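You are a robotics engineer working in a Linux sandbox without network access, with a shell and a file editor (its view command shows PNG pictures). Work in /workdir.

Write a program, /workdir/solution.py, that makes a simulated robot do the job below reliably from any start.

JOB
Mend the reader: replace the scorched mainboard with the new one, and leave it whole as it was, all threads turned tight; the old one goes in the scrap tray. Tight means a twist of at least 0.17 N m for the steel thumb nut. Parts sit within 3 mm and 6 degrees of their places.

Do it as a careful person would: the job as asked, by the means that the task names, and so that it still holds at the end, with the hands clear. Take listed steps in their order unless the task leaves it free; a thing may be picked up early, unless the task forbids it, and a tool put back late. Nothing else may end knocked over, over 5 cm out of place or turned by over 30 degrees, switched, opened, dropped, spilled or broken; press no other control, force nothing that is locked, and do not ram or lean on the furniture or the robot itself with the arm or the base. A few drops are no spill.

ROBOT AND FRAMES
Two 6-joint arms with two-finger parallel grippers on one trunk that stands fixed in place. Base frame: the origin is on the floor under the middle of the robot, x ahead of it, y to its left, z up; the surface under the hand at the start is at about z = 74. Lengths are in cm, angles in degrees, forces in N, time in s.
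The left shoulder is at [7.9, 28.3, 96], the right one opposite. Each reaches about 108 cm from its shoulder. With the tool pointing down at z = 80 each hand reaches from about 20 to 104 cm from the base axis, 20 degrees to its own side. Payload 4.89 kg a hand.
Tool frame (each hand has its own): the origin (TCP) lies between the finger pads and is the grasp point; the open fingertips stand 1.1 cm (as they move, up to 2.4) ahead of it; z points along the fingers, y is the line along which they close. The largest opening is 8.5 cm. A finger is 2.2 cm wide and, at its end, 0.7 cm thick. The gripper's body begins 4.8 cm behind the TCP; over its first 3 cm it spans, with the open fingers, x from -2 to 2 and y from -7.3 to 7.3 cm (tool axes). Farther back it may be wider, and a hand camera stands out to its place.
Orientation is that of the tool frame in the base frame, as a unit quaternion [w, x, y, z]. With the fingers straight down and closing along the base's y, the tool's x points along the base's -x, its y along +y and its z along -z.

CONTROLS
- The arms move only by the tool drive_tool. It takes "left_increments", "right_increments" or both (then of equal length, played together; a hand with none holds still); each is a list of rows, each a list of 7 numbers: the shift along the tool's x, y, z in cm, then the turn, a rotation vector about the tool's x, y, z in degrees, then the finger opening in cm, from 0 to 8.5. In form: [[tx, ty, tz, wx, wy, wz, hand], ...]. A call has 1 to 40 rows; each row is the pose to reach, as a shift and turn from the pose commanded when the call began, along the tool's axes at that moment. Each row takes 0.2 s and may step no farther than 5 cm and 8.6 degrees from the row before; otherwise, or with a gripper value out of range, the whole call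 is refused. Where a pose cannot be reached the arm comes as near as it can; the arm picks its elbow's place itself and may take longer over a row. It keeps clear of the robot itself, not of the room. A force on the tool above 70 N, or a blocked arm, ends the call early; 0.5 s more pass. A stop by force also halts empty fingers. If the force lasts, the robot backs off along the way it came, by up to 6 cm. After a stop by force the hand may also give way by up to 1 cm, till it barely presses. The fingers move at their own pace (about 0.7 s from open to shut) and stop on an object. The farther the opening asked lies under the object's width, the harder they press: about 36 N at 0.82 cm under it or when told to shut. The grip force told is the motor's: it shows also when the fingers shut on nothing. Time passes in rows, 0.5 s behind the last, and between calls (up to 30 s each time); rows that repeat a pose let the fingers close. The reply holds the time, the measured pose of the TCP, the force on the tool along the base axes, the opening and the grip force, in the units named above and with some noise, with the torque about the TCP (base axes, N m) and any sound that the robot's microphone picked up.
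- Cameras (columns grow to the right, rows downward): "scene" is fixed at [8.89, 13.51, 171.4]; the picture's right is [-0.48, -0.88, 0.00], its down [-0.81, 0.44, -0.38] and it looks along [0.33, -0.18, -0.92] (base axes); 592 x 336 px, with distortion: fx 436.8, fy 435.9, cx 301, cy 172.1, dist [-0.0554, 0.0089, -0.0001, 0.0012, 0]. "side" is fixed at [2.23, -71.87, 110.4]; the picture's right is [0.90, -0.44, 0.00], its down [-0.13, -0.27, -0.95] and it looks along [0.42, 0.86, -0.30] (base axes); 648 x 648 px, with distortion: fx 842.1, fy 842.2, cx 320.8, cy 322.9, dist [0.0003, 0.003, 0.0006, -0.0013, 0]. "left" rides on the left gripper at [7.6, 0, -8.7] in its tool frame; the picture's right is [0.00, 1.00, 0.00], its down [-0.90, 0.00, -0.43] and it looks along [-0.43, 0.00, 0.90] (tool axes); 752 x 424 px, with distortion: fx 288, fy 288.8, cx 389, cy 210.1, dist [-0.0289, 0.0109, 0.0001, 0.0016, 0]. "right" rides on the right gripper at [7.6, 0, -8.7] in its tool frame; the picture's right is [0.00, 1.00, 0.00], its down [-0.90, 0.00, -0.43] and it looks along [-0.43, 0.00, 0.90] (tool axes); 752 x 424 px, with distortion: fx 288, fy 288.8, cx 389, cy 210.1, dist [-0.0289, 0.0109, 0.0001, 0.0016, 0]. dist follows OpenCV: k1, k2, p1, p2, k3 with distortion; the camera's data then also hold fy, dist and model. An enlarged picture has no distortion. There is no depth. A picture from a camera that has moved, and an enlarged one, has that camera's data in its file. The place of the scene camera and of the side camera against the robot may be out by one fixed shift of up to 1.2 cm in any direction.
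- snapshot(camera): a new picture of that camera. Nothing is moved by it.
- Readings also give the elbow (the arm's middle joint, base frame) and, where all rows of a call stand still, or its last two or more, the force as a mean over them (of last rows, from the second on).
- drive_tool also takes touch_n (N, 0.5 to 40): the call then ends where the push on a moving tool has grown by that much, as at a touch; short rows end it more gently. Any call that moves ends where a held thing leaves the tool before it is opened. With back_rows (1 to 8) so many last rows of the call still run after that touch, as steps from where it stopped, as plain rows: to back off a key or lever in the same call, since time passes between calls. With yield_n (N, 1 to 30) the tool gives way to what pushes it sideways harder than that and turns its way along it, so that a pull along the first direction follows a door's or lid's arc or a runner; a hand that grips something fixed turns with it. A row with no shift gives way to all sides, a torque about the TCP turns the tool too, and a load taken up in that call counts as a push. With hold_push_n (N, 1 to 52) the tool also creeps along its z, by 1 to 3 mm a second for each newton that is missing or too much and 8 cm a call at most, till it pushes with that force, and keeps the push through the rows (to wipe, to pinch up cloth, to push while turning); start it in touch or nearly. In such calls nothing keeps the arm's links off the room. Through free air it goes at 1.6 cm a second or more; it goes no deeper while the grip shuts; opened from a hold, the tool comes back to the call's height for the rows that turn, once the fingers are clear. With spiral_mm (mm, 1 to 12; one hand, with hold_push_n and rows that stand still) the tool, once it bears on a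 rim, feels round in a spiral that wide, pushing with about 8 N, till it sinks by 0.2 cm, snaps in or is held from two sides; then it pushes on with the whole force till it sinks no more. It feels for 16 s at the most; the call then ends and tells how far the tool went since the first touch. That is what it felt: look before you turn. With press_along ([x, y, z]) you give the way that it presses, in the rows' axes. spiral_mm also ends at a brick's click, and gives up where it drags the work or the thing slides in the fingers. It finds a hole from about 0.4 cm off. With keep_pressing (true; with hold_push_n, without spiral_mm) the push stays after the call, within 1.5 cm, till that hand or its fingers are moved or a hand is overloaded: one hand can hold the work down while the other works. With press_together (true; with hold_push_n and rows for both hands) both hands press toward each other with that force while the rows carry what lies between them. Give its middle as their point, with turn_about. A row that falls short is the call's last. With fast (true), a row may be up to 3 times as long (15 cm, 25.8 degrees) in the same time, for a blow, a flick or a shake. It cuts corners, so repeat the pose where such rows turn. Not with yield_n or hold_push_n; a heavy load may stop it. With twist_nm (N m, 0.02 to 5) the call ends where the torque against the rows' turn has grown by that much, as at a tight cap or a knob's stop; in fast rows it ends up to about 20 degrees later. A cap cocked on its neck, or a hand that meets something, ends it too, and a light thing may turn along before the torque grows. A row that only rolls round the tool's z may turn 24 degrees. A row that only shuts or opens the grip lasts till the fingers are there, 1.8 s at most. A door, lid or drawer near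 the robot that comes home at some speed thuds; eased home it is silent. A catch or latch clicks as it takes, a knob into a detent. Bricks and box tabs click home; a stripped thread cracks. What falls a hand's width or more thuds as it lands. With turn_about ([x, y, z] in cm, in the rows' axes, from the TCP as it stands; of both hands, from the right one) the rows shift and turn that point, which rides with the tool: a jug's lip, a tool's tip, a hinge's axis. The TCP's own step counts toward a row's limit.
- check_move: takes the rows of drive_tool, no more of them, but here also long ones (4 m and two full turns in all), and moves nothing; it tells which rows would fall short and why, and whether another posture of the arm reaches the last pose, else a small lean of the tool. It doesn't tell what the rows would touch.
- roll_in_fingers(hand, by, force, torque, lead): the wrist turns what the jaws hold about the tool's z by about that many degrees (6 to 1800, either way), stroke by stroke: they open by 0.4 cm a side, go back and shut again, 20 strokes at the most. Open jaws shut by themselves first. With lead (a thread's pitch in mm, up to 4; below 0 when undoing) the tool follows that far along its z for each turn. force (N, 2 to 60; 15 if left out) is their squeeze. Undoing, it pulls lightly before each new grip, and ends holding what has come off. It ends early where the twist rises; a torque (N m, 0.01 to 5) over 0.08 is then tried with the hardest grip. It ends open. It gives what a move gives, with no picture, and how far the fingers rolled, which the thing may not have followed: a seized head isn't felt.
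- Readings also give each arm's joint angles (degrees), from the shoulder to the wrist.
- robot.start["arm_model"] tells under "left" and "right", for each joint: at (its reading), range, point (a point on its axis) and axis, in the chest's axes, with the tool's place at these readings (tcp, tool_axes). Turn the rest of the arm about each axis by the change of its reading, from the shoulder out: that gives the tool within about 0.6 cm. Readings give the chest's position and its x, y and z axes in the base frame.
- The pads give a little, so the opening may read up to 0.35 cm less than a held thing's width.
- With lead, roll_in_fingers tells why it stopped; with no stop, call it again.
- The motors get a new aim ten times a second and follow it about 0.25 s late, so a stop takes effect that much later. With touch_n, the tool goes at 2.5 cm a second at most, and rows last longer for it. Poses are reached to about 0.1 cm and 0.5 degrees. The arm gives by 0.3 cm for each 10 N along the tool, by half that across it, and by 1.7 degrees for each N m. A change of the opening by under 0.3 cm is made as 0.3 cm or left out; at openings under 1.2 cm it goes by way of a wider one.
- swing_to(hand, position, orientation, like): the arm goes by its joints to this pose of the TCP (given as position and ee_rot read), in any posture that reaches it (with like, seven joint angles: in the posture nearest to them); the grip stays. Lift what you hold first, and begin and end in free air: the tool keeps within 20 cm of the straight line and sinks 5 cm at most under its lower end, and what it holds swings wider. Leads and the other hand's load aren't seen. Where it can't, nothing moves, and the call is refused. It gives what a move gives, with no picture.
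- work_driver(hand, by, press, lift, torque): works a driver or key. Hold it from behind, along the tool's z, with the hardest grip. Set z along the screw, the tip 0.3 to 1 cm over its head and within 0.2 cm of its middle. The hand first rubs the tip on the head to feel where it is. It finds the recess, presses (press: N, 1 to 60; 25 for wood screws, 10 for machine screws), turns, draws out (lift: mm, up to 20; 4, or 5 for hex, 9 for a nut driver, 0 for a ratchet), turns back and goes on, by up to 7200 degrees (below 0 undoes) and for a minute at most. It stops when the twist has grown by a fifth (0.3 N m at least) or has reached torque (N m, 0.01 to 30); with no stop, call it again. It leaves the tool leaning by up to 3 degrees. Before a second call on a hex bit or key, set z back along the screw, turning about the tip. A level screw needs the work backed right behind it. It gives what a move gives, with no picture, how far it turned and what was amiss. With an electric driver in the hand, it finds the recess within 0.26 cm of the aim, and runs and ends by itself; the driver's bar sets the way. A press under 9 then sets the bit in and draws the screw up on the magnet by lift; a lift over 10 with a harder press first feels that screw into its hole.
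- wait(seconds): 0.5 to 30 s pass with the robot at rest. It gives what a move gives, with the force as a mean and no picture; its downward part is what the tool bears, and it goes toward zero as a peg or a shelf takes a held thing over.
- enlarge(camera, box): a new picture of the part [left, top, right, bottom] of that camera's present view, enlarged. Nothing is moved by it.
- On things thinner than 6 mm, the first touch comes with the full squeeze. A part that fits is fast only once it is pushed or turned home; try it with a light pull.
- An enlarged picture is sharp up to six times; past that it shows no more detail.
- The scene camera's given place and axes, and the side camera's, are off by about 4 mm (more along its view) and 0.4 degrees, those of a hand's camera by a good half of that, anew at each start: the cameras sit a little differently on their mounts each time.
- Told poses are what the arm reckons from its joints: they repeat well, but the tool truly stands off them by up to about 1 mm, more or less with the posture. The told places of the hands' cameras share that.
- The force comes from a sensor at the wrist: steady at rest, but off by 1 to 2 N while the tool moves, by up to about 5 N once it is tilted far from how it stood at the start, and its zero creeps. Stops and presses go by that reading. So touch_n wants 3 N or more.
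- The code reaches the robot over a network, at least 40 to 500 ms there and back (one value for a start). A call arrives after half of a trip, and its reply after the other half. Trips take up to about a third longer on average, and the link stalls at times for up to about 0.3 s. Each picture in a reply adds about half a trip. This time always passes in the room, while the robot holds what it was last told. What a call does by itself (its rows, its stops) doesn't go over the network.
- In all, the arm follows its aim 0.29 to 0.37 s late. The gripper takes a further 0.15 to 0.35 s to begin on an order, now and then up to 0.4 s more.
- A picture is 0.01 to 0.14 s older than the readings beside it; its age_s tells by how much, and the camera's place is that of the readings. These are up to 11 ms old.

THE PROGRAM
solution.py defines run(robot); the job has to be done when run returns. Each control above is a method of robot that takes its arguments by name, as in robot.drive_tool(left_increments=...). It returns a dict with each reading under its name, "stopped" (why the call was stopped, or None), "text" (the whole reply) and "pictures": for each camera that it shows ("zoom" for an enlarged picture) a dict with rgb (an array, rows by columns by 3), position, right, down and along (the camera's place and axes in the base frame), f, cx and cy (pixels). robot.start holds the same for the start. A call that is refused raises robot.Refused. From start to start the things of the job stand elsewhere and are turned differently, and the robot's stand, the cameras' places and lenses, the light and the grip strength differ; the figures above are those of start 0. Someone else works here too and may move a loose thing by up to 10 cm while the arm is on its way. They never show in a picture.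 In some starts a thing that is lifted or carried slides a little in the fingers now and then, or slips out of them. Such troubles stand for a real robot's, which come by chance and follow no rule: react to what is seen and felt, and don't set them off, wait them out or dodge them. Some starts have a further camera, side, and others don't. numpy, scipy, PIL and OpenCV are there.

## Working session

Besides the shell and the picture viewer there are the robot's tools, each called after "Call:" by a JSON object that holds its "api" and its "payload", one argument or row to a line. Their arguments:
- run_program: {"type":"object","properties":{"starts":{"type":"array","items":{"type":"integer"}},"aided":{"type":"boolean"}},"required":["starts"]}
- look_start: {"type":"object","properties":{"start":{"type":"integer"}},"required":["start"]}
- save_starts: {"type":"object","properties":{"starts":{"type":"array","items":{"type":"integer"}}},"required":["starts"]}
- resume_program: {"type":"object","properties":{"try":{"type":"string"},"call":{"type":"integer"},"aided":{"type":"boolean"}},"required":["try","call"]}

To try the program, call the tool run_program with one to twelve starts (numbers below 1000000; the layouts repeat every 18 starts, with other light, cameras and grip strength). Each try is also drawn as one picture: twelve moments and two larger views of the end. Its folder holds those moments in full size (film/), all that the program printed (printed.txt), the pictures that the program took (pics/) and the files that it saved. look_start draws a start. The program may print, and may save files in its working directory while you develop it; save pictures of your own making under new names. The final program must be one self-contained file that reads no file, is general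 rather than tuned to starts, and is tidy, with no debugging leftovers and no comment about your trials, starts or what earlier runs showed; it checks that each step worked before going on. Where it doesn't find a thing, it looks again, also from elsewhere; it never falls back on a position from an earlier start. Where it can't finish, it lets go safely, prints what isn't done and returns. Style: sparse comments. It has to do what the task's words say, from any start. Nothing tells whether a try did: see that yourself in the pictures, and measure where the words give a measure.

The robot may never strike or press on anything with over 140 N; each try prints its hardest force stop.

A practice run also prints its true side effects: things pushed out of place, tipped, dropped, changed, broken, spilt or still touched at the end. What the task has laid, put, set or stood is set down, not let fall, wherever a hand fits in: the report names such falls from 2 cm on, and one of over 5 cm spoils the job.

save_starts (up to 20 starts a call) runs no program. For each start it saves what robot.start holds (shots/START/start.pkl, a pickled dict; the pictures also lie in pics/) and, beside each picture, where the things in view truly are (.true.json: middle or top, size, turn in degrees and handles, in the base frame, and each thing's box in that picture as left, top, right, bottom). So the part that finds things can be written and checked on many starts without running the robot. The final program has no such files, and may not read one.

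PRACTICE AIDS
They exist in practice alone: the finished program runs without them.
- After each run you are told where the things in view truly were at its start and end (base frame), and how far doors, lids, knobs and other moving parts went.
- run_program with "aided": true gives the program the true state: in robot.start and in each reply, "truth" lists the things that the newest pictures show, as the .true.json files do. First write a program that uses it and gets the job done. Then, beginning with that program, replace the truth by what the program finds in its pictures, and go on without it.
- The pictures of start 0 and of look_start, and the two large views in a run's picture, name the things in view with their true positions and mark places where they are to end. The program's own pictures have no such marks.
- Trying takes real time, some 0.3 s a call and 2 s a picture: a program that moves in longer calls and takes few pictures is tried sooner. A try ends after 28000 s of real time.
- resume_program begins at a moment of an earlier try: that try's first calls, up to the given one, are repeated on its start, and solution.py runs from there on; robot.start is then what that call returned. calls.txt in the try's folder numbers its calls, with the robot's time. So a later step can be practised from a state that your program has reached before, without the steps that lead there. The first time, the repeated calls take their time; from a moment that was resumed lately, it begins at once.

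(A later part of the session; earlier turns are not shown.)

```bash
cd /workdir/dev; wc -l p*.py; cat p0_head.py p1_vision.py
```

```text
   84 p0_head.py
  316 p1_vision.py
  299 p2_parts.py
  268 p3_arm.py
  693 p4_job.py
 1660 total
"""Replace the scorched mainboard of the reader. Lengths in cm, angles in degrees."""
from collections import namedtuple
from functools import partial
from itertools import product

import cv2
import numpy as np
from scipy.ndimage import gaussian_filter1d, map_coordinates
from scipy.optimize import least_squares
from scipy.spatial.transform import Rotation

UP = np.array([0.0, 0.0, 1.0])
TABLE = 74.0


class Trouble(Exception):
    """Something went amiss, and the step is to be tried anew."""


class Failure(Exception):
    """A step could not be done."""


# ---------------------------------------------------------------- poses

def frame(at=(0, 0, 0), yaw=0.0, rot=None):
    pose = np.eye(4)
    pose[:3, :3] = turn(UP * yaw) if rot is None else rot
    pose[:3, 3] = at
    return pose


def turn(vector):
    return Rotation.from_rotvec(vector, degrees=True).as_matrix()


def rotvec(rot):
    return Rotation.from_matrix(rot).as_rotvec(degrees=True)


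def apply(pose, points):
    return np.asarray(points, float) @ pose[:3, :3].T + pose[:3, 3]


def inverse(pose):
    return np.linalg.inv(pose)


def shifted(pose, by):
    return frame(pose[:3, 3] + by, rot=pose[:3, :3])


def raised(pose, by):
    return shifted(pose, UP * by)


def nudged(pose, change):
    return pose @ frame(change[:3], rot=turn(change[3:6]))


def heading(pose):
    return float(np.degrees(np.arctan2(pose[1, 0], pose[0, 0])))


def tilt(pose):
    return float(np.degrees(np.arccos(np.clip(pose[2, 2], -1, 1))))


def wrap(angle):
    return (angle + 180.0) % 360.0 - 180.0


def levelled(pose, z):
    return frame([*pose[:2, 3], z], heading(pose))


def both_ways(pose):
    return [pose, pose @ frame(yaw=180)]


def apart(a, b):
    return float(np.linalg.norm(a[:2, 3] - b[:2, 3]))


# ---------------------------------------------------------------- pictures

MAT_COLOUR = np.array([0.78, 1.05, 1.17]) * 110
BRIGHT = np.array([0.34, 0.33, 0.33])
YELLOW = np.array([0.5, 0.3, -0.8])
GREEN = np.array([-0.2, 1.2, -1.0])
WARM = np.array([1.2, 0.0, -0.8])
STEEL = np.array([0.8, -0.7, 0.7])
RED = np.array([1.0, -0.5, -0.5])


def white_balance(rgb, otherwise=np.ones(3)):
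    pixels = rgb[::2, ::2].reshape(-1, 3).astype(float)
    light = pixels.mean(1)
    mat = pixels[(pixels[:, 2] - pixels[:, 0] > 0.18 * light) & (light > 45)]
    return MAT_COLOUR / np.median(mat, 0) if len(mat) > 0.04 * len(pixels) else otherwise


def ramp(value, low, high):
    return np.clip((value - low) / (high - low), 0, 1)


def colour_classes(rgb):
    light = rgb.mean(-1)
    r, g, b = np.moveaxis(rgb / (light[..., None] + 4), -1, 0)
    yellow = ramp(g - b, 0.45, 0.65) * ramp(light, 30, 50)
    mat = ramp(b - r, 0.16, 0.28) * ramp(light, 35, 50) * ramp(light, 175, 155)
    neutral = ramp(abs(b - r), 0.24, 0.14) * ramp(abs(g - b), 0.2, 0.1)
    return {
        'mat': mat,
        'yellow': yellow,
        'red': ramp(r - g, 0.45, 0.7) * ramp(g - b, -0.12, -0.04),
        'green': ramp(g - b, 0.06, 0.16) * ramp(r - g, 0.22, 0.12) * (1 - yellow) * ramp(light, 55, 75),
        'dark': ramp(light, 85, 55) * ramp(abs(b - r), 0.4, 0.25),
        'white': neutral * ramp(light, 135, 165),
        'grey': neutral * ramp(light, 35, 55),
        'steel': ramp(abs(b - r), 0.33, 0.2) * ramp(abs(g - b), 0.2, 0.1) * ramp(light, 25, 45),
    }


def shaded(points, eye, pose, boxes):
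    """Which points lie behind one of the boxes (given in pose), seen from the eye."""
    hidden = np.zeros(points.shape[:-1], bool)
    local = inverse(pose)
    start = apply(local, eye)
    ray = apply(local, points) - start
    ray[abs(ray) < 1e-9] = 1e-9
    for low, high in boxes:
        a, b = (np.array(low) - start) / ray, (np.array(high) - start) / ray
        enter, leave = np.minimum(a, b).max(-1), np.maximum(a, b).min(-1)
        hidden |= (enter < leave) & (enter < 0.995) & (leave > 0)
    return hidden


class View:
    """A picture with its camera, and the things known to stand in the way."""

    def __init__(self, picture, gain, mount=np.zeros(6), screens=()):
        self.rgb = (picture['rgb'] * gain).astype(np.float32)
        axes = np.stack([picture['right'], picture['down'], picture['along']], 1)
        self.told = frame(picture['position'], rot=Rotation.from_matrix(axes).as_matrix())
        self.pose = nudged(self.told, mount)
        self.focus = np.array([picture['f'], picture.get('fy', picture['f'])])
        self.centre = np.array([picture['cx'], picture['cy']])
        self.dist = picture.get('dist', np.zeros(5))
        self.screens = list(screens)
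        self.size = np.array(self.rgb.shape[1::-1])

    @property
    def eye(self):
        return self.pose[:3, 3]

    def project(self, points, pose=None):
        local = apply(inverse(self.pose if pose is None else pose), points)
        x, y = np.moveaxis(local[..., :2] / np.maximum(local[..., 2:], 0.1), -1, 0)
        k1, k2, p1, p2, k3 = self.dist
        r = np.minimum(x * x + y * y, 3.0)
        scale = 1 + r * (k1 + r * (k2 + r * k3))
        x, y = x * scale + 2 * p1 * x * y + p2 * (r + 2 * x * x), y * scale + p1 * (r + 2 * y * y) + 2 * p2 * x * y
        return np.stack([x, y], -1) * self.focus + self.centre

    def sees(self, points):
        pixels = self.project(points)
        seen = ((pixels > 2) & (pixels < self.size - 3)).all(-1)
        for pose, boxes in self.screens:
            seen &= ~shaded(points, self.eye, pose, boxes)
        return seen

    def along_ray(self, point, z):
        """The point at height z that is seen in the same place."""
        return self.eye + (point - self.eye) * (z - self.eye[2]) / (point[2] - self.eye[2])

    def colours_at(self, points):
        pixels = self.project(points).astype(np.float32)
        step = np.median(np.linalg.norm(np.diff(pixels, axis=0), axis=-1))
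        source = cv2.GaussianBlur(self.rgb, (0, 0), np.clip(0.35 * step, 0.6, 4.0))
        return cv2.remap(source, pixels[..., 0], pixels[..., 1], cv2.INTER_LINEAR)

    def classes_at(self, points):
        """Colour classes at a grid of points, all zero where they are hidden."""
        seen = self.sees(points).astype(np.float32)
        found = {name: np.float32(value) * seen for name, value in colour_classes(self.colours_at(points)).items()}
        return {**found, 'seen': seen, 'hidden': 1 - seen}


def plane_grid(centre, half, step, z):
    xs, ys = (c + np.arange(-h, h + step / 2, step) for c, h in zip(centre, np.broadcast_to(half, 2)))
    x, y = np.meshgrid(xs, ys, indexing='ij')
    return np.stack([x, y, np.full_like(x, z)], -1)


# ---------------------------------------------------------------- edges

class Edge:
    """Points along a level outline that runs anticlockwise round its face.

    tint: the colour that the face has more of than its surround; wall: depth of the side below it
    (None leaves out the side that faces the camera); reach: how far off it can be told from others.
    """

    def __init__(self, corners, z, tint, wall=0.0, reach=2.0, spacing=0.3, trim=0.2, closed=True):
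        corners = np.array(corners, float)
        ends = np.roll(corners, -1, 0)
        points, tangents = [], []
        for a, b in list(zip(corners, ends))[:None if closed else -1]:
            length = np.linalg.norm(b - a)
            count = max(1, int((length - 2 * trim) / spacing))
            for s in trim + (np.arange(count) + 0.5) / count * (length - 2 * trim):
                points.append([*(a + (b - a) * s / length), z])
                tangents.append([*((b - a) / length), 0.0])
        self.points, self.tangents = np.array(points), np.array(tangents)
        self.outward = np.cross(self.tangents, UP)
        self.tint, self.wall, self.reach = tint, wall, reach

    def visible(self, eye):
        facing = ((eye - self.points) * self.outward).sum(1) > 0
        if self.wall is None:
            return self.points[~facing], self.tangents[~facing]
        return self.points - np.outer(facing, UP) * self.wall, self.tangents


def rectangle(hx, hy, cx=0.0, cy=0.0):
    return [(cx - hx, cy - hy), (cx + hx, cy - hy), (cx + hx, cy + hy), (cx - hx, cy + hy)]


def ring(radius, z, tint, centre=(0, 0), count=24, **options):
    angles = np.arange(count) * 2 * np.pi / count
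    corners = np.stack([np.cos(angles), np.sin(angles)], 1) * radius / np.cos(np.pi / count) + centre
    return Edge(corners, z, tint, spacing=9.0, trim=0.0, **options)


def trace(view, shape, pose, reach):
    """Look across each visible edge point for the colour step that belongs to it."""
    eye = apply(inverse(pose), view.eye)
    found = []
    for edge in shape.edges:
        if edge.reach < reach:
            continue
        local, tangents = edge.visible(eye)
        keep = view.sees(apply(pose, local)) & ~shaded(local, eye, np.eye(4), shape.screens)
        if not keep.any():
            continue
        local, tangents = local[keep], tangents[keep]
        pixels = view.project(apply(pose, local))
        along = view.project(apply(pose, local + 0.01 * tangents)) - pixels
        along /= np.linalg.norm(along, axis=1, keepdims=True)
        normal = np.stack([-along[:, 1], along[:, 0]], 1)
        scale = view.focus[0] / np.linalg.norm(local - eye, axis=1)
        span = max(3.0, reach * float(np.median(scale)))
        blur = max(1.0, span / 14)
        steps = np.arange(-np.ceil(span + 2), np.ceil(span + 2) + 0.1, 0.5)
        grid = (pixels[:, None, None] + normal[:, None, None] * steps[:, None, None]
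                + along[:, None, None] * np.linspace(-2, 2, 5)[:, None])
        channel = edge.tint(view.rgb) if callable(edge.tint) else view.rgb @ edge.tint.astype(np.float32)
        profile = map_coordinates(channel, [grid[..., 1], grid[..., 0]], order=1, mode='nearest').mean(-1)
        drop = -gaussian_filter1d(profile, 2 * blur, axis=1, order=1, mode='nearest') * 5 * blur
        peak = np.zeros_like(drop, bool)
        peak[:, 1:-1] = (drop[:, 1:-1] >= drop[:, :-2]) & (drop[:, 1:-1] > drop[:, 2:])
        merit = np.where(peak, np.sqrt(np.maximum(drop, 0)) * np.exp(-0.5 * (steps / span) ** 2), 0)
        best = np.clip(merit.argmax(1), 1, len(steps) - 2)
        before, top, after = (drop[np.arange(len(best)), best + k] for k in (-1, 0, 1))
        offset = steps[best] + 0.25 * (before - after) / np.minimum(before - 2 * top + after, -1e-6)
        weight = ramp(top, 3, 12) * (merit.max(1) > 0)
        found.append(np.column_stack([local, pixels + normal * np.nan_to_num(offset)[:, None], normal, scale, weight]))
    return np.vstack(found) if found else np.zeros((0, 9))


def misfit(view, marks, pose, camera=None):
    """Distance, in cm at the part, between traced edges and the model's."""
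    pixels = view.project(apply(pose, marks[:, :3]), camera)
    return ((pixels - marks[:, 3:5]) * marks[:, 5:7]).sum(1) / marks[:, 7]


def robust(error, weight, scale):
    return weight * np.sign(error) * np.sqrt(np.log1p((error / scale) ** 2))


def support(view, shape, pose):
    """The share of the visible edge points that the picture bears out, and their number."""
    marks = trace(view, shape, pose, 0.08)
    if len(marks) < 12:
        return 0.0, len(marks)
    near = abs(misfit(view, marks, pose)) < np.maximum(0.045, 1.0 / marks[:, 7])
    return float((near & (marks[:, 8] > 0.4)).mean()), len(marks)


LEVEL = (9, 9, 1e-4, 1e-3, 1e-3, 90)
LOOSE = (9, 9, 2.0, 10, 10, 90)


def refine(views, shape, guess, freedom=LEVEL, reach=0.9):
    """Fit a part's edges; freedom is how far each of the six pose numbers may stray."""
    freedom = np.array(freedom, float)
    pivot = frame(UP * shape.face)
    x = np.zeros(6)

    def posed(values):
        return nudged(guess @ pivot, values * freedom) @ inverse(pivot)

    for span in [r for r in (1.5, 0.9, 0.5, 0.3) if r <= reach] + [0.2, 0.12, 0.08]:
        marks = [trace(view, shape, posed(x), span) for view in views]
        if sum(len(m) for m in marks) < 12:
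            return posed(x), 0.0
        scale = max(0.015, span / 5)

        def errors(values):
            pose = posed(values)
            parts = [robust(misfit(view, m, pose), m[:, 8], scale) for view, m in zip(views, marks)]
            return np.concatenate(parts + [values * 3])

        x = least_squares(errors, x, x_scale='jac', max_nfev=25).x
    shares = np.array([support(view, shape, posed(x)) for view in views])
    return posed(x), float(shares[:, 0] @ shares[:, 1] / max(shares[:, 1].sum(), 1))


def level_pose(view, shape, guess):
    """The pose of a thing that stands level at the height of the guess, or None."""
    freedom = LEVEL if shape.period > 1 else LEVEL[:5] + (1e-3,)
    best, best_share = None, 0.6
    for reach in (0.3, 0.9, 1.5):
        pose, share = refine([view], shape, guess, freedom, reach)
        if share > best_share:
            best, best_share = levelled(pose, guess[2, 3]), share
        if share > 0.72:
            break
    return best


def lying_pose(view, shape, guess, anyhow):
    """The pose of a flat thing near the guess, or None; with anyhow, steep slants are tried too."""
    for reach in (0.3, 0.9, 1.5):
        level, level_share = refine([view], shape, levelled(guess, guess[2, 3]), LEVEL, reach)
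        pose, share = refine([view], shape, level if tilt(guess) < 2 else guess, LOOSE, 0.3 if level_share > 0.5 else reach)
        if max(level_share, share) > 0.6:
            break
    if anyhow and max(level_share, share) < 0.85:
        middle = apply(guess, UP * shape.face)
        for roll, pitch, reach in product((0, 20, -20, 45, -45), (0, 20, -20), (0.9, 1.5)):
            slanted = frame(rot=turn(UP * heading(guess)) @ turn([roll, pitch, 0])) @ frame(-UP * shape.face)
            height = max(middle[2], TABLE - apply(slanted, shape.corners)[:, 2].min())
            fit = refine([view], shape, shifted(slanted, view.along_ray(middle, height)), LOOSE, reach)
            if fit[1] > share and apply(fit[0], shape.corners)[:, 2].min() > TABLE - 0.6:
                pose, share = fit
    if max(level_share, share) <= 0.6:
        return None
    same = abs(pose[2, 3] - level[2, 3]) < 0.2 and tilt(pose) < 1.5
    if level_share > 0.6 and (same or level_share > share):
        return level
    return levelled(pose, pose[2, 3]) if tilt(pose) < 1.0 else pose


def fit_mount(views, shape, guess):
    """Find how a hand camera really sits, from views of one part lying level at a known height."""
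    spread = np.array([9, 9, 90, 0.3, 0.3, 0.3, 0.3, 0.3, 0.3])
    x = np.zeros(9)
    for span in (0.9, 0.5, 0.2, 0.12, 0.08):
        marks = [trace(view, shape, guess @ frame([*x[:2], 0], x[2]), span) for view in views]

        def errors(values):
            pose = guess @ frame([*values[:2], 0], values[2])
            parts = [robust(misfit(view, m, pose, nudged(view.told, values[3:])), m[:, 8], max(0.015, span / 5))
                     for view, m in zip(views, marks)]
            return np.concatenate(parts + [values / spread * 2])

        x = least_squares(errors, x, x_scale='jac', max_nfev=25).x
        for view in views:
            view.pose = nudged(view.told, x[3:])
    pose = guess @ frame([*x[:2], 0], x[2])
    return x[3:], pose, min(support(view, shape, pose)[0] for view in views)


def search(view, shape, centre, radius, z, count=3):
    """Places near the centre where the colours match a part lying level with its foot at z."""
    step = shape.grain if np.max(radius) < 25 else 1.5 * shape.grain
    half = int(np.ceil(shape.radius / step)) + 5
    grid = plane_grid(centre[:2], np.array(radius) + half * step, step, z + shape.face)
    classes = view.classes_at(grid)
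    local = plane_grid((0, 0), half * step, step, 0.0)
    best, yaws = np.full(grid.shape[:2], -9.0), np.zeros(grid.shape[:2])
    for yaw in np.arange(0, shape.period, 6.0):
        x, y, _ = np.moveaxis(local @ turn(UP * yaw), -1, 0)
        score = 0
        for name, weight, region in shape.patches:
            mask = region(x, y).astype(np.float32)
            score = score + weight * cv2.filter2D(classes[name], -1, mask / mask.sum(), borderType=cv2.BORDER_CONSTANT)
        yaws[score > best] = yaw
        best = np.maximum(best, score)
    best, yaws, grid = (a[half:-half, half:-half] for a in (best, yaws, grid))
    places = []
    for _ in range(count):
        at = np.unravel_index(best.argmax(), best.shape)
        places.append((frame([*grid[at][:2], z], yaws[at]), float(best[at])))
        best[np.linalg.norm(grid - grid[at], axis=-1) < 0.7 * shape.radius] = -9
    return places
```

```bash
cd /workdir/dev; cat p2_parts.py
```

```text
# ---------------------------------------------------------------- the parts (origin under the middle)

def within(hx, hy, cx=0.0, cy=0.0):
    return lambda x, y: (abs(x - cx) <= hx) & (abs(y - cy) <= hy)


def band(hx, hy, width):
    return lambda x, y: within(hx + width, hy + width)(x, y) & ~within(hx, hy)(x, y)


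def disc(inner, outer):
    return lambda x, y: (np.hypot(x, y) >= inner) & (np.hypot(x, y) <= outer)


def oval(hx, hy, centre, count=28):
    angles = (np.arange(count) + 0.5) * 2 * np.pi / count
    unit = np.stack([np.cos(angles), np.sin(angles)], 1)
    return np.sign(unit) * abs(unit) ** 0.71 * (hx, hy) + centre


def basin(hx, hy, wall, floor, rim):
    walls = [((-hx, hy - wall, 0), (hx, hy, rim)), ((-hx, -hy, 0), (hx, wall - hy, rim)),
             ((hx - wall, -hy, 0), (hx, hy, rim)), ((-hx, -hy, 0), (wall - hx, hy, rim))]
    return walls + [((-hx, -hy, 0), (hx, hy, floor))]


class Shape:
    """size: half length, half width and height; face: the height at which its colour patches lie;
    period: the turn after which it looks the same; screens: boxes of it that hide its own edges."""

    def __init__(self, size, face, edges=(), patches=(), period=180, grain=0.3, screens=(), boxes=None):
        self.size, self.face, self.edges, self.patches = size, face, edges, patches
        self.period, self.grain, self.screens = period, grain, screens
        self.boxes = boxes or [((-size[0], -size[1], 0.0), size)]
        self.corners = np.array([(x, y, z) for x, y in rectangle(*size[:2]) for z in (0.0, face)])
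        self.radius = float(np.hypot(*size[:2]))

    def distance(self, pose, points):
        """How far points lie outside the footprint, seen from above."""
        outside = abs(apply(inverse(levelled(pose, 0)), points)[..., :2]) - self.size[:2]
        return np.linalg.norm(np.maximum(outside, 0), axis=-1)


STUDS = (-6.1, 6.1)
STUD_TOP = 5.4
STUD_BOXES = [((x - 0.45, -0.45, 2.7), (x + 0.45, 0.45, STUD_TOP + 0.1)) for x in STUDS]

COVER = Shape(
    (7.5, 5.5, 3.6), 2.0,
    [Edge(rectangle(7.5, 5.5), 2.0, YELLOW, wall=2.0, spacing=0.4),
     Edge(rectangle(2.4, 2.6), 3.39, -YELLOW, wall=1.39)]
    + [ring(r + side * 0.083, 3.63, BRIGHT * side, reach=0.12) for r in (0.556, 1.155, 1.754) for side in (-1, 1)],
    [('yellow', 0.55, band(4.4, 3.4, 1.8)), ('yellow', -0.3, within(2, 2)), ('dark', 0.15, within(2, 2)),
     ('yellow', -0.4, band(7.7, 5.7, 1.2)), ('mat', 0.3, band(7.9, 5.9, 1.0))],
    180, 0.3, [((-2.3, -2.5, 2.0), (2.3, 2.5, 3.3))],
    [((-7.6, -5.6, -0.1), (7.6, 5.6, 2.0)), ((-2.4, -2.6, 2.0), (2.4, 2.6, 3.6))])

HOUSING = Shape(
    (7.5, 5.5, STUD_TOP), 2.0,
    [Edge(rectangle(7.5, 5.5), 1.92, WARM, wall=None),
     Edge(rectangle(7.1, 5.1), 1.97, -BRIGHT, reach=0.3, spacing=0.5, trim=0.4)],
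    [('grey', 0.55, band(6.0, 4.0, 1.3)), ('mat', -0.4, within(7.3, 5.3)), ('mat', 0.45, band(7.8, 5.8, 1.2))],
    180, 0.3, STUD_BOXES, STUD_BOXES + basin(7.5, 5.5, 0.5, 0.4, 2.0))

BAR = Shape(
    (6.9, 1.3, 0.8), 0.8,
    [Edge(rectangle(6.9, 1.3), 0.8, BRIGHT, wall=None, spacing=0.2)]
    + [ring(0.37, 0.8, -BRIGHT, (x, 0), 16, reach=0.3) for x in STUDS],
    [('white', 1.0, within(6.7, 1.1)), ('white', -0.8, band(7.1, 1.6, 1.0))],
    180, 0.2)

SPEAKER = (-2.71, -0.86)
BOARD = Shape(
    (4.2, 2.8, 1.05), 0.4,
    [Edge(side, 0.39, GREEN, closed=False, trim=0.0, spacing=0.15)
     for side in ([(3.9, 2.81), (0.6, 2.81)], [(4.21, -2.5), (4.21, 2.5)],
                  [(-3.7, -2.81), (3.9, -2.81)], [(-4.21, 0.7), (-4.21, -2.3)])]
    + [Edge(oval(0.835, 1.335, SPEAKER), 0.92, BRIGHT, trim=0.0, spacing=9.0, reach=0.9)],
    [('green', 0.6, lambda x, y: within(2.4, 2.6, 1.7)(x, y) & ~within(2.2, 1.9, 0.9)(x, y)),
     ('green', 0.15, within(0.6, 1.1, *SPEAKER)), ('green', -0.5, band(4.4, 3.0, 0.8)),
     ('green', -0.15, within(1.4, 0.6, -2.7, 2.1)),
     ('dark', 0.3, lambda x, y: within(1.25, 1.8, *SPEAKER)(x, y) & ~within(0.85, 1.3, *SPEAKER)(x, y))],
    360, 0.2, [((-3.9, -2.5, 0.4), (-1.5, 0.8, 0.85)), ((-1.0, 1.45, 0.4), (0.2, 2.8, 1.05))])

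NUT = Shape(
    (1.2, 1.2, 1.5), 1.5,
    [ring(1.2, 1.39, STEEL, count=48)],
    [('grey', 0.5, disc(0.45, 1.1)), ('steel', 0.5, disc(0.0, 1.1)), ('grey', -1.6, disc(1.6, 2.2)),
     ('hidden', -0.8, disc(1.6, 2.2))],
    1, 0.12)

TRAY = Shape(
    (8.0, 5.75, 2.6), 2.6,
    [Edge(rectangle(7.93, 5.68), 2.6, RED, wall=None, trim=1.2)],
    [('red', 1.0, band(5.5, 3.6, 1.9)), ('red', -0.8, band(8.3, 6.0, 1.2))],
    180, 0.3, boxes=basin(8.0, 5.75, 0.7, 0.4, 2.6))

REST = Shape((5.0, 1.8, 1.4), 1.4)


def is_scorched(view, pose):
    classes = view.classes_at(apply(pose, plane_grid((1.0, 0.0), (1.2, 1.2), 0.15, 0.4)))
    return classes['green'].sum() < 0.3 * classes['seen'].sum()


NUT_MIDDLE = frame(UP)
NUT_BODY = ((1.2, 0.5, 1.5, 0.7), (0.75, 0.0, 0.5, 0.0))
NUT_RESTS = {0: 1.0, 44: 1.2, 90: 1.2, 180: 0.5}  # the tilts at which it can lie, and the height of its middle


def nut_sketch(pose, eye, points):
    """A sketch of the nut along the rays to the points; steel that mirrors the table hardly shows."""
    start = apply(inverse(pose), eye)
    ray = apply(inverse(pose), points) - start
    ray /= np.linalg.norm(ray, axis=-1, keepdims=True)
    sketch, nearest = np.zeros(points.shape[:-1]), np.inf
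    flat = (ray[..., :2] ** 2).sum(-1) + 1e-9
    closest = -(ray[..., :2] @ start[:2]) / flat
    for radius, low, high, knurl in NUT_BODY:
        half = np.sqrt(np.maximum(closest ** 2 - (start[:2] @ start[:2] - radius ** 2) / flat, 0))
        ends = np.sort([(z - start[2]) / (ray[..., 2] + 1e-9) for z in (low, high)], 0)
        depth = np.maximum(closest - half, ends[0])
        hit = (depth < np.minimum(closest + half, ends[1])) & (depth < nearest)
        x, y, _ = np.moveaxis(start + depth[..., None] * ray, -1, 0)
        side = depth > ends[0]
        normal = np.where(side[..., None], np.stack([x, y, 0 * x], -1) / radius, UP)
        rise = (ray - 2 * (ray * normal).sum(-1, keepdims=True) * normal) @ pose[2, :3]
        tone = np.where(side, 2 + knurl * np.sin(20 * np.arctan2(y, x)), 0.8 * radius) * np.interp(rise, [-0.3, 0.1], [0.1, 1])
        sketch = np.where(hit, np.where(np.hypot(x, y) < 0.36, -1, tone), sketch)
        nearest = np.where(hit, depth, nearest)
    return sketch


def edge_field(image, faint):
    """The direction of edges as a doubled angle, of about unit length where they are not faint."""
    gx, gy = np.gradient(cv2.GaussianBlur(np.float32(image), (0, 0), 1.0), axis=(0, 1))
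    field = np.atleast_3d((gx + 1j * gy) ** 2).mean(-1)
    field /= abs(field) + faint ** 2
    return np.float32([field.real, field.imag])


def shows_collar(view, pose):
    angles = np.radians(np.arange(0, 360, 10))
    spokes = np.stack([np.cos(angles), np.sin(angles), 0 * angles], 1)[:, None] * np.arange(0.55, 0.95, 0.02)[:, None]
    pixels = view.project(apply(pose, spokes + UP * NUT.face)).astype(np.float32)
    light = cv2.remap(cv2.GaussianBlur(view.rgb.mean(-1), (0, 0), 1.0), pixels[..., 0], pixels[..., 1], cv2.INTER_LINEAR)
    return np.median(abs(light[:, 6:] + light[:, :-6] - 2 * light[:, 3:-3]).max(1)) > 0.14 * light.mean()


def fallen_nut(views, foot):
    """The pose of a nut that lies anyhow near this point of its support, or None."""
    step, centre = 0.06, foot + UP
    grid, window = (plane_grid(centre[:2], half * step, step, centre[2]) for half in (70, 30))
    fields = [edge_field(view.colours_at(grid), 2.0) * view.sees(grid) for view in views]
    found = {}
    for fall, height in NUT_RESTS.items():
        for yaw in range(0, 360 if fall % 180 else 1, 10):
            pose = frame(foot + UP * height, rot=turn(UP * yaw) @ turn([0, fall, 0])) @ inverse(NUT_MIDDLE)
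            score = 0
            for view, field in zip(views, fields):
                model = edge_field(nut_sketch(pose, view.eye, window), 0.07)
                score += sum(cv2.filter2D(a, -1, b, borderType=cv2.BORDER_CONSTANT) for a, b in zip(field, model))
                score -= 0.35 * np.hypot(*model).sum()
            at = np.unravel_index(score.argmax(), score.shape)
            found[fall, yaw] = score[at] * step / len(views), shifted(pose, grid[at] - centre)
    fall, yaw = max(found, key=lambda key: found[key][0])
    if found[fall, yaw][0] < -1.0:
        return None
    if fall % 180 == 0:
        fall = 180 * shows_collar(views[-1], found[0, 0][1])
    return found[fall, yaw][1]


# The leaflet leans on a stand; its origin is the middle of its foot, y points to the back.
SHEET = frame(rot=turn([63.0, 0, 0]))
SHEET_HALF, SHEET_HIGH, STAND_DEEP = 21.0, 29.7, 19.5


def find_leaflet(views, table):
    """The pose at which paper lies inside the sheet's outline, within the table's, and the mat just outside it."""
    across, upward = np.linspace(-20, 20, 21), np.linspace(1.5, 20, 10)

    def border(margin):
        return [(u, -margin, 0) for u in across] + [(s * (SHEET_HALF + margin), v, 0) for s in (-1, 1) for v in upward]

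    inside, outside = border(-0.7) + border(-2.5), border(0.7) + border(2.5)
    drawings = [(u, v, 0) for u in across for v in (3, 6, 9)]
    layers = []
    for view in views:
        classes = colour_classes(cv2.GaussianBlur(view.rgb, (0, 0), 1.0))
        hull = cv2.convexHull(view.project(table[view.sees(table)]).astype(np.int32))
        on_table = cv2.fillConvexPoly(np.zeros_like(classes['mat']), hull, 1)
        paper = np.minimum(classes['grey'] + classes['yellow'] + classes['dark'], 1)
        layers.append((view, paper * on_table, classes['mat'], classes['yellow'] * on_table))

    def match(places, yaw, view, paper, mat, yellow):
        inner, outer, drawn = (np.float32(view.project(places + apply(frame(yaw=yaw) @ SHEET, points)))
                               for points in (inside, outside, drawings))
        paper, bare, mat, yellow = (cv2.remap(layer, pixels[..., 0], pixels[..., 1], cv2.INTER_LINEAR)
                                    for layer, pixels in ((paper, inner), (mat, inner), (mat, outer), (yellow, drawn)))
        return (paper * (0.3 + mat) - bare).mean(1) + yellow.mean(1)

    def best_of(centre, half, step, yaws):
        places = plane_grid(centre, half, step, TABLE).reshape(-1, 1, 3)
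        scores = np.array([sum(match(places, yaw, *layer) for layer in layers) for yaw in yaws])
        i, j = np.unravel_index(scores.argmax(), scores.shape)
        return frame(places[j, 0], yaws[i])

    pose = best_of((78, 0), (42, 42), 2.0, np.arange(-150, -29, 6.0))
    return best_of(pose[:2, 3], 3.0, 0.3, heading(pose) + np.arange(-6, 6.1, 1.0))


def leaflet_distance(leaflet, points):
    local = apply(inverse(leaflet), points)
    before = apply(inverse(SHEET), local)[:, 2]
    outside = np.stack([abs(local[:, 0]) - SHEET_HALF, before, local[:, 1] - STAND_DEEP], 1)
    above = local[:, 2] - SHEET_HIGH * SHEET[2, 1]
    return np.maximum(np.linalg.norm(np.maximum(outside, 0), axis=1) + np.minimum(outside.max(1), 0), above)


# ---------------------------------------------------------------- the bench

class Bench:
    """What is known to lie on the table, and where the table is bare."""

    def __init__(self, things):
        self.things, self.leaflet = things, None
        self.cells = plane_grid((78, 4), (54, 56), 1.0, TABLE)
        self.free = np.zeros(self.cells.shape[:2], bool)
        self.outline = None

    def others(self, part=None):
        return [thing for thing in self.things if thing is not part and thing.pose is not None and not thing.holder]

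    def ground(self, points, part, margin=0.0):
        """The height of whatever lies under each point, the part itself left out."""
        height = np.full(points.shape[:-1], TABLE)
        for other in self.others(part):
            local = apply(inverse(levelled(other.pose, 0)), points)[..., :2]
            for low, high in other.shape.boxes:
                over = ((local + margin > low[:2]) & (local - margin < high[:2])).all(-1)
                height = np.where(over, np.maximum(height, other.pose[2, 3] + high[2]), height)
        return height

    def clear_height(self):
        """The height at which a hand passes over everything; a part gone astray may lie on top of others."""
        tops = [TABLE + 11.0 if thing.astray else thing.pose[2, 3] + thing.shape.size[2] for thing in self.others()]
        return max(tops + [TABLE + STUD_TOP]) + 0.7

    def screens(self, part=None):
        """What may hide a thing: the leaflet and, for a given part, all the others."""
        sheet = (-SHEET_HALF - 1, -1, -1), (SHEET_HALF + 1, SHEET_HIGH + 1, 0.1)
        others = [(other.pose, other.shape.boxes) for other in self.others(part)] if part else []
        return others + ([] if self.leaflet is None else [(self.leaflet @ SHEET, [sheet])])

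    def note_free_table(self, view):
        classes = view.classes_at(self.cells)
        seen = cv2.erode(classes['seen'], np.ones((3, 3), np.uint8)) > 0
        self.free = np.where(seen, classes['mat'] > 0.5, self.free)

    def lay_out(self, views):
        """Find the table's outline and the leaflet on it."""
        for view in views:
            self.note_free_table(view)
        solid = cv2.morphologyEx(self.free.astype(np.uint8), cv2.MORPH_OPEN, np.ones((5, 5), np.uint8))
        if not solid.any():
            raise Trouble('the table was not seen')
        self.outline = cv2.convexHull(self.cells[solid > 0][:, :2].astype(np.float32))
        self.leaflet = find_leaflet(views, self.cells[np.outer(solid.any(1), solid.any(0))])

    def inland(self, point):
        """How far a point lies inside the table's edge."""
        return cv2.pointPolygonTest(self.outline, (float(point[0]), float(point[1])), True)

    def could_bear(self, part, pose):
        under = apply(pose, plane_grid((0, 0), part.shape.size[:2], 0.6, 0.0))
        return (self.inland(pose[:3, 3]) > -3 and leaflet_distance(self.leaflet, [pose[:3, 3]])[0] > 1.5
                and self.ground(under, part).max() > pose[2, 3] - 1.2)

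    def way_out(self, part):
        """The level direction away from whatever stands close beside the part, or None."""
        middle, foot = part.middle, apply(part.pose, part.shape.corners)[:, 2].min()
        around = plane_grid(middle[:2], part.shape.radius + 2.5, 0.3, middle[2])
        near = part.shape.distance(frame(middle, heading(part.pose)), around) < 2.5
        way = (middle - around[near & (self.ground(around, part) > max(foot, TABLE) + 0.6)]).sum(0)
        return way / np.linalg.norm(way) if way.any() else None

    def elbow_room(self, part, yaw):
        """For each cell of the table, the room round the part if it lay there."""
        edge = cv2.distanceTransform(np.pad(self.free, 1).astype(np.uint8), cv2.DIST_L2, 5)[1:-1, 1:-1]
        inland = np.reshape([self.inland(cell) for cell in self.cells.reshape(-1, 3)], edge.shape)
        room = np.where(edge < 3, 0, np.minimum(edge + 5, inland + 1))
        for other in self.others(part):
            room = np.minimum(room, other.shape.distance(other.pose, self.cells))
            if other.spot is not None:
                room = np.minimum(room, other.shape.distance(other.spot, self.cells))
        around = plane_grid((0, 0), int(part.shape.radius) + 1, 1.0, 0)
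        footprint = part.shape.distance(frame(yaw=yaw), around) < 0.5
        return cv2.erode(room.astype(np.float32), footprint.astype(np.uint8))
```

```bash
cd /workdir/dev; cat p3_arm.py
```

```text
# ---------------------------------------------------------------- the arms

DOWN = np.diag([-1.0, 1.0, -1.0])
CAMERA = frame((7.6, 0, -8.7), rot=turn([0, -25.5, 0]) @ turn(UP * 90))
WRIST_LINK, WRIST_OFFSET, WRIST_BULK, HAND_LENGTH = 10.0, 13.4, 9.0, 24.2
REACH = 81.2
WRIST_RANGE = 165.0
FENCE, WALL = -51.0, 58.0
RESTS = (40.0, 40.0, 102.0), (42.0, -27.0, 102.0)
GIVE = 0.038  # cm for each newton along the tool


def fingertip(gap):
    """How far the fingertips stand ahead of the TCP."""
    return float(np.interp(gap, [2.4, 4, 5.6, 7, 8.5], [2.42, 2.28, 2.01, 1.67, 1.15]))


def hand_boxes(gap):
    end, half = fingertip(gap), gap / 2
    boxes = [((-3.8, -4.5, -20), (3.8, 4.5, -5.9))]
    for x, inner, outer, back, front in ((1.25, half - 0.05, half + 1.6, end - 4, end + 0.08),
                                         (2.0, half + 0.1, half + 2.8, -6, end - 3.6),
                                         (2.0, half / 2 + 0.3, 7.5, -7, end - 5.2)):
        boxes += [((-x, inner, back), (x, outer, front)), ((-x, -outer, back), (x, -inner, front))]
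    return boxes


def hand_points(width, opening):
    """Points of the hand that could meet something as it comes down open and shuts to the width."""
    end, half = fingertip(opening), opening / 2
    fingers = [(gap / 2 + y, fingertip(gap)) for gap in (width, opening) for y in (0, 0.7)] + [(half + 1.4, end - 2)]
    points = [(x, y, z) for y, z in fingers for x in np.linspace(-1.1, 1.1, 4)]
    points += [(x, y, z) for y, z in ((half + 1, end - 3.6), (half + 2.8, end - 3.6), (7.3, end - 5.6)) for x in (-2, 0, 2)]
    points += [(x, y, z) for x, z in ((3.8, -5.9), (-3.8, -5.9), (-4.2, -13), (7.9, -6.8), (10.2, -7.7)) for y in (0, 3)]
    return np.vstack([points, np.multiply(points, [1, -1, 1])])


def pointing_down(yaw, lean=0.0):
    return turn(UP * yaw) @ DOWN @ turn([0, lean, 0])


def tool_yaw(pose):
    return float(np.degrees(np.arctan2(-pose[0, 1], pose[1, 1])))


class Arm:
    def __init__(self, robot, side, bench):
        self.robot, self.side, self.bench = robot, side, bench
        self.sign = 1 if side == 'left' else -1
        self.shoulder = np.array([6.0, 42.0 * self.sign, 96.0])
        self.rest_at, self.other_at = RESTS[::self.sign]
        picture = robot.start['pictures'][side]
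        self.gain = white_balance(picture['rgb'])
        self.lens = View(picture, self.gain)
        self.mount, self.calibrated = np.zeros(6), False
        self.load, self.hold = None, None
        self.read(robot.start)
        self.opening = self.free_opening = min(self.gap, 8.5)

    def read(self, reply):
        w, x, y, z = reply[self.side + '_ee_rot']
        self.pose = frame(reply[self.side + '_position'], rot=Rotation.from_quat([x, y, z, w]).as_matrix())
        self.gap = reply[self.side + '_finger_gap']
        self.squeeze = reply[self.side + '_grasp_force']
        self.push, self.twist = reply[self.side + '_force'][2], reply[self.side + '_torque'][2]

    def links(self, pose):
        """The bearing of the arm's plane, the wrist's middle and the forearm's end."""
        wrist = pose[:3, 3] - HAND_LENGTH * pose[:3, 2]
        x, y, _ = wrist - self.shoulder
        bearing = np.arctan2(y, x) + self.sign * np.arcsin(min(WRIST_OFFSET / np.hypot(x, y), 1))
        normal = np.array([-np.sin(bearing), np.cos(bearing), 0])
        link = np.cross(pose[:3, 2], normal)
        end = wrist - WRIST_LINK * link / np.linalg.norm(link) + self.sign * WRIST_OFFSET * normal
        return float(np.degrees(bearing)), wrist, end

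    def stretch(self, pose):
        return float(np.linalg.norm(self.links(pose)[2] - self.shoulder))

    def wrist_angle(self, pose):
        return wrap(tool_yaw(pose) - self.links(pose)[0])

    def with_wrist_at(self, pose, angle):
        return frame(pose[:3, 3], rot=turn(UP * (angle - self.wrist_angle(pose))) @ pose[:3, :3])

    def pulled_in(self, pose):
        inward = (self.shoulder - pose[:3, 3]) * [1, 1, 0]
        while self.stretch(pose) > REACH:
            pose = shifted(pose, 0.3 * inward / np.linalg.norm(inward))
        return pose

    def room(self, pose):
        """The least gap from the arm and its load to the leaflet, fence, wall or resting hand, or under its wrist."""
        _, wrist, end = self.links(pose)
        balls = np.array([(0, -4.5, 0.5, 1.3), (0, 4.5, 0.5, 1.3), (0, -5.1, -4.5, 2.2), (0, 5.1, -4.5, 2.2),
                          (0, 0, -7, 4.2), (0, 0, -13, 4.2), (0, 0, -19, 4.2), (7.9, 0, -10, 3.2)])
        points = [apply(pose, balls[:, :3]), [wrist, (wrist + end) / 2, end, end + 0.15 * (self.shoulder - end)]]
        if self.load:
            points.append(apply(pose @ self.hold, self.load.shape.corners))
        points = np.vstack(points)
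        radii = np.concatenate([balls[:, 3], [5.5, 5.5, 4.5, 4.5], np.zeros(len(points) - len(balls) - 4)])
        hand = np.linalg.norm(np.minimum(points - self.other_at, [np.inf, np.inf, 0]), axis=1) - 9
        gaps = np.min([leaflet_distance(self.bench.leaflet, points), points[:, 1] - FENCE, WALL - points[:, 1], hand], 0)
        return float(min((gaps - radii).min(), min(wrist[2], end[2]) - WRIST_BULK - TABLE - STUD_TOP))

    def lifted(self, pose):
        """The pose, raised till fingers and load pass over all that lies on the table."""
        points = [(x, y, 2.42) for x in (-1.1, 1.1) for y in (-3, 3)]
        if self.load:
            points += list(apply(self.hold, self.load.shape.corners))
        return raised(pose, max(0.0, self.bench.clear_height() - apply(pose, points)[:, 2].min()))

    def grips(self, least, most):
        return self.squeeze > 5 and least - 0.45 < self.gap < most + 0.45

    def let_go(self):
        part, self.load = self.load, None
        part.pose, part.holder = self.pose @ self.hold, None

    def drive(self, rows, **options):
        """Play the rows; tell whether a touch or twist that was asked for ended them."""
        try:
            reply = self.robot.drive_tool(**{self.side + '_increments': rows}, **options)
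        except self.robot.Refused as refusal:
            raise Trouble(f'a move was refused: {refusal}')
        self.read(reply)
        if self.load and self.squeeze < 5:
            part = self.load
            self.let_go()
            part.pose, part.astray = levelled(part.pose, self.bench.ground(part.pose[:3, 3], part)), True
            raise Trouble(f'the {part.name} slipped from the fingers')
        if reply['stopped'] and not options:
            raise Trouble(f'the {self.side} arm was stopped')
        if 'hold_push_n' in options and self.push > 2:
            self.follow([raised(self.pose, GIVE * self.push)])
        return bool(reply['stopped'])

    def follow(self, poses, **options):
        while poses:
            rows = []
            for pose in poses[:40]:
                step = inverse(self.pose) @ pose
                turned = rotvec(step[:3, :3])
                if np.linalg.norm(turned) > 165:
                    break
                rows.append([*step[:3, 3].tolist(), *turned.tolist(), self.opening])
            if self.drive(rows, **options):
                return True
            poses = poses[len(rows):]
            if poses and np.linalg.norm(poses[0][:3, 3] - self.pose[:3, 3]) > 4.9:
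                raise Trouble(f'the {self.side} arm fell short')
        return False

    def course(self, start, goal, step=None):
        """Poses along a straight line, rolling the way the wrist allows; eased unless a step is given."""
        roll = self.wrist_angle(goal) - self.wrist_angle(start) + self.links(goal)[0] - self.links(start)[0]
        lean = rotvec(turn(-UP * roll) @ goal[:3, :3] @ start[:3, :3].T)
        shift = goal[:3, 3] - start[:3, 3]
        rows = max(np.linalg.norm(shift) / (step or 2.7), (abs(roll) + np.linalg.norm(lean)) / 5.2)
        times = np.linspace(0, 1, int(np.ceil(rows)) + 2)[1:]
        if step is None:
            times = times * times * (3 - 2 * times)
        return [frame(start[:3, 3] + t * shift, rot=turn(UP * roll * t) @ turn(lean * t) @ start[:3, :3]) for t in times]

    def route(self, goal):
        """A path that rises clear and ends at the goal or over it, round the front of the leaflet if need be."""
        start, goal = self.lifted(self.pose), self.pulled_in(self.lifted(goal))
        wanted = min(3.0, self.room(start), self.room(goal)) - 0.2
        best, best_room = None, min(0.0, self.room(self.pose)) - 0.5
        for before in (None, 5, 9, 13, 17):
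            stops = [self.pose, self.pulled_in(start), goal]
            if before:
                leaflet = self.bench.leaflet
                backs = [max(0, before + (inverse(leaflet) @ pose)[1, 3]) for pose in stops[1:]]
                stops[2:2] = [self.pulled_in(shifted(pose, -back * leaflet[:3, 1])) for pose, back in zip(stops[1:], backs)]
            path = [pose for a, b in zip(stops, stops[1:]) if not np.allclose(a, b) for pose in self.course(a, b)] + [goal]
            room = min(self.room(pose) for pose in path)
            if room > best_room:
                best, best_room = path, room
            if room >= wanted:
                break
        return best

    def travel(self, goal):
        path = self.route(goal)
        if path is None:
            raise Trouble(f'the {self.side} arm has no free way')
        self.follow(path)
        if np.linalg.norm(path[-1][:3, 3] - self.pose[:3, 3]) > 1.0:
            raise Trouble(f'the {self.side} arm fell short')

    def align(self, goal):
        for _ in range(2):
            error = inverse(self.pose) @ goal
            if np.linalg.norm(error[:3, 3]) < 0.05 and np.linalg.norm(rotvec(error[:3, :3])) < 0.3:
                break
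            self.follow(self.course(self.pose, goal, 0.6))

    def feel(self, goal, step, force):
        """Go slowly toward the goal; tell whether something was met."""
        return self.follow(self.course(self.pose, goal, step), touch_n=force)

    def press_options(self, force):
        return {'hold_push_n': force, 'press_along': (-UP @ self.pose[:3, :3]).tolist()}

    def set_fingers(self, opening):
        self.opening = opening
        self.drive([[0, 0, 0, 0, 0, 0, opening]])

    def roll(self, angle, step, advance=0.0, **options):
        """Turn about the tool's axis, clockwise from above, going ahead by the advance."""
        count = min(40, max(1, int(np.ceil(abs(angle) / step))))
        rows = [[0, 0, advance * k / count, 0, 0, angle * k / count, self.opening] for k in range(1, count + 1)]
        return self.drive(rows, **options)

    def rest(self):
        pose = frame(self.rest_at, rot=DOWN)
        if not self.load and np.linalg.norm(self.pose[:3, 3] - self.rest_at) > 2:
            self.travel(pose)

    def viewpoint(self, shape, pose, rot):
        """A tool pose from which a part is seen whole, clear of the fingers and the load."""
        middle = apply(pose, UP * shape.face)
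        tool = frame(middle + UP * (0 if self.load else 8), rot=rot)
        tool = self.lifted(tool)
        camera = tool @ CAMERA
        ray = camera[:3, :3] @ [0, -0.64, 1]
        near = camera[:3, 3] + ray * (middle[2] - camera[2, 3]) / ray[2]
        ahead = np.cross(rot[:, 1], -UP)
        extent = max(5.4, ((apply(pose, shape.corners) - middle) @ ahead).max())
        return shifted(tool, middle + extent * ahead - near)

    def go_and_see(self, shape, pose, rot):
        """Go where the part is seen well; a load stays over the table if it can."""
        options = []
        for back, yaw in product((0, 3, 7), (0, 25, -25, 60, -60, 90, -90, 135, -135, 180)):
            ideal = self.viewpoint(shape, pose, turn(UP * yaw) @ rot)
            tool = self.pulled_in(shifted(ideal, -back * self.bench.leaflet[:3, 1]))
            if self.room(tool) > 1.5 and abs(self.wrist_angle(tool)) < WRIST_RANGE:
                off_table = self.load is not None and self.bench.inland(tool[:3, 3]) < 5
                options.append((abs(yaw) / 180 + apart(tool, ideal) / 3 + 3 * off_table, tool))
        for _, tool in sorted(options, key=lambda option: option[0]):
            if self.route(tool):
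                self.travel(tool)
                return True
        return False

    def look(self, points=None, at_load=False):
        """A picture of the hand's camera, enlarged about the points if there are any."""
        if points is None:
            picture = self.robot.snapshot(camera=self.side)['pictures'][self.side]
            self.gain = white_balance(picture['rgb'], self.gain)
        else:
            size = self.lens.size
            pixels = np.clip(self.lens.project(points, self.pose @ CAMERA), 0, size)
            low, high = pixels.min(0) - 22, pixels.max(0) + 22
            half = size * np.clip(((high - low) / size).max(), 0.22, 0.98) / 2
            middle = np.clip((low + high) / 2, half, size - half)
            box = [int(v) for v in (*(middle - half), *(middle + half))]
            picture = self.robot.enlarge(camera=self.side, box=box)['pictures']['zoom']
        view = View(picture, self.gain, self.mount)
        view.tool = view.told @ inverse(CAMERA)
        view.screens = [(view.tool, hand_boxes(self.gap)), *self.bench.screens()]
        if self.load and not at_load:
            view.screens.append((view.tool @ self.hold, self.load.shape.boxes))
        return view
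```

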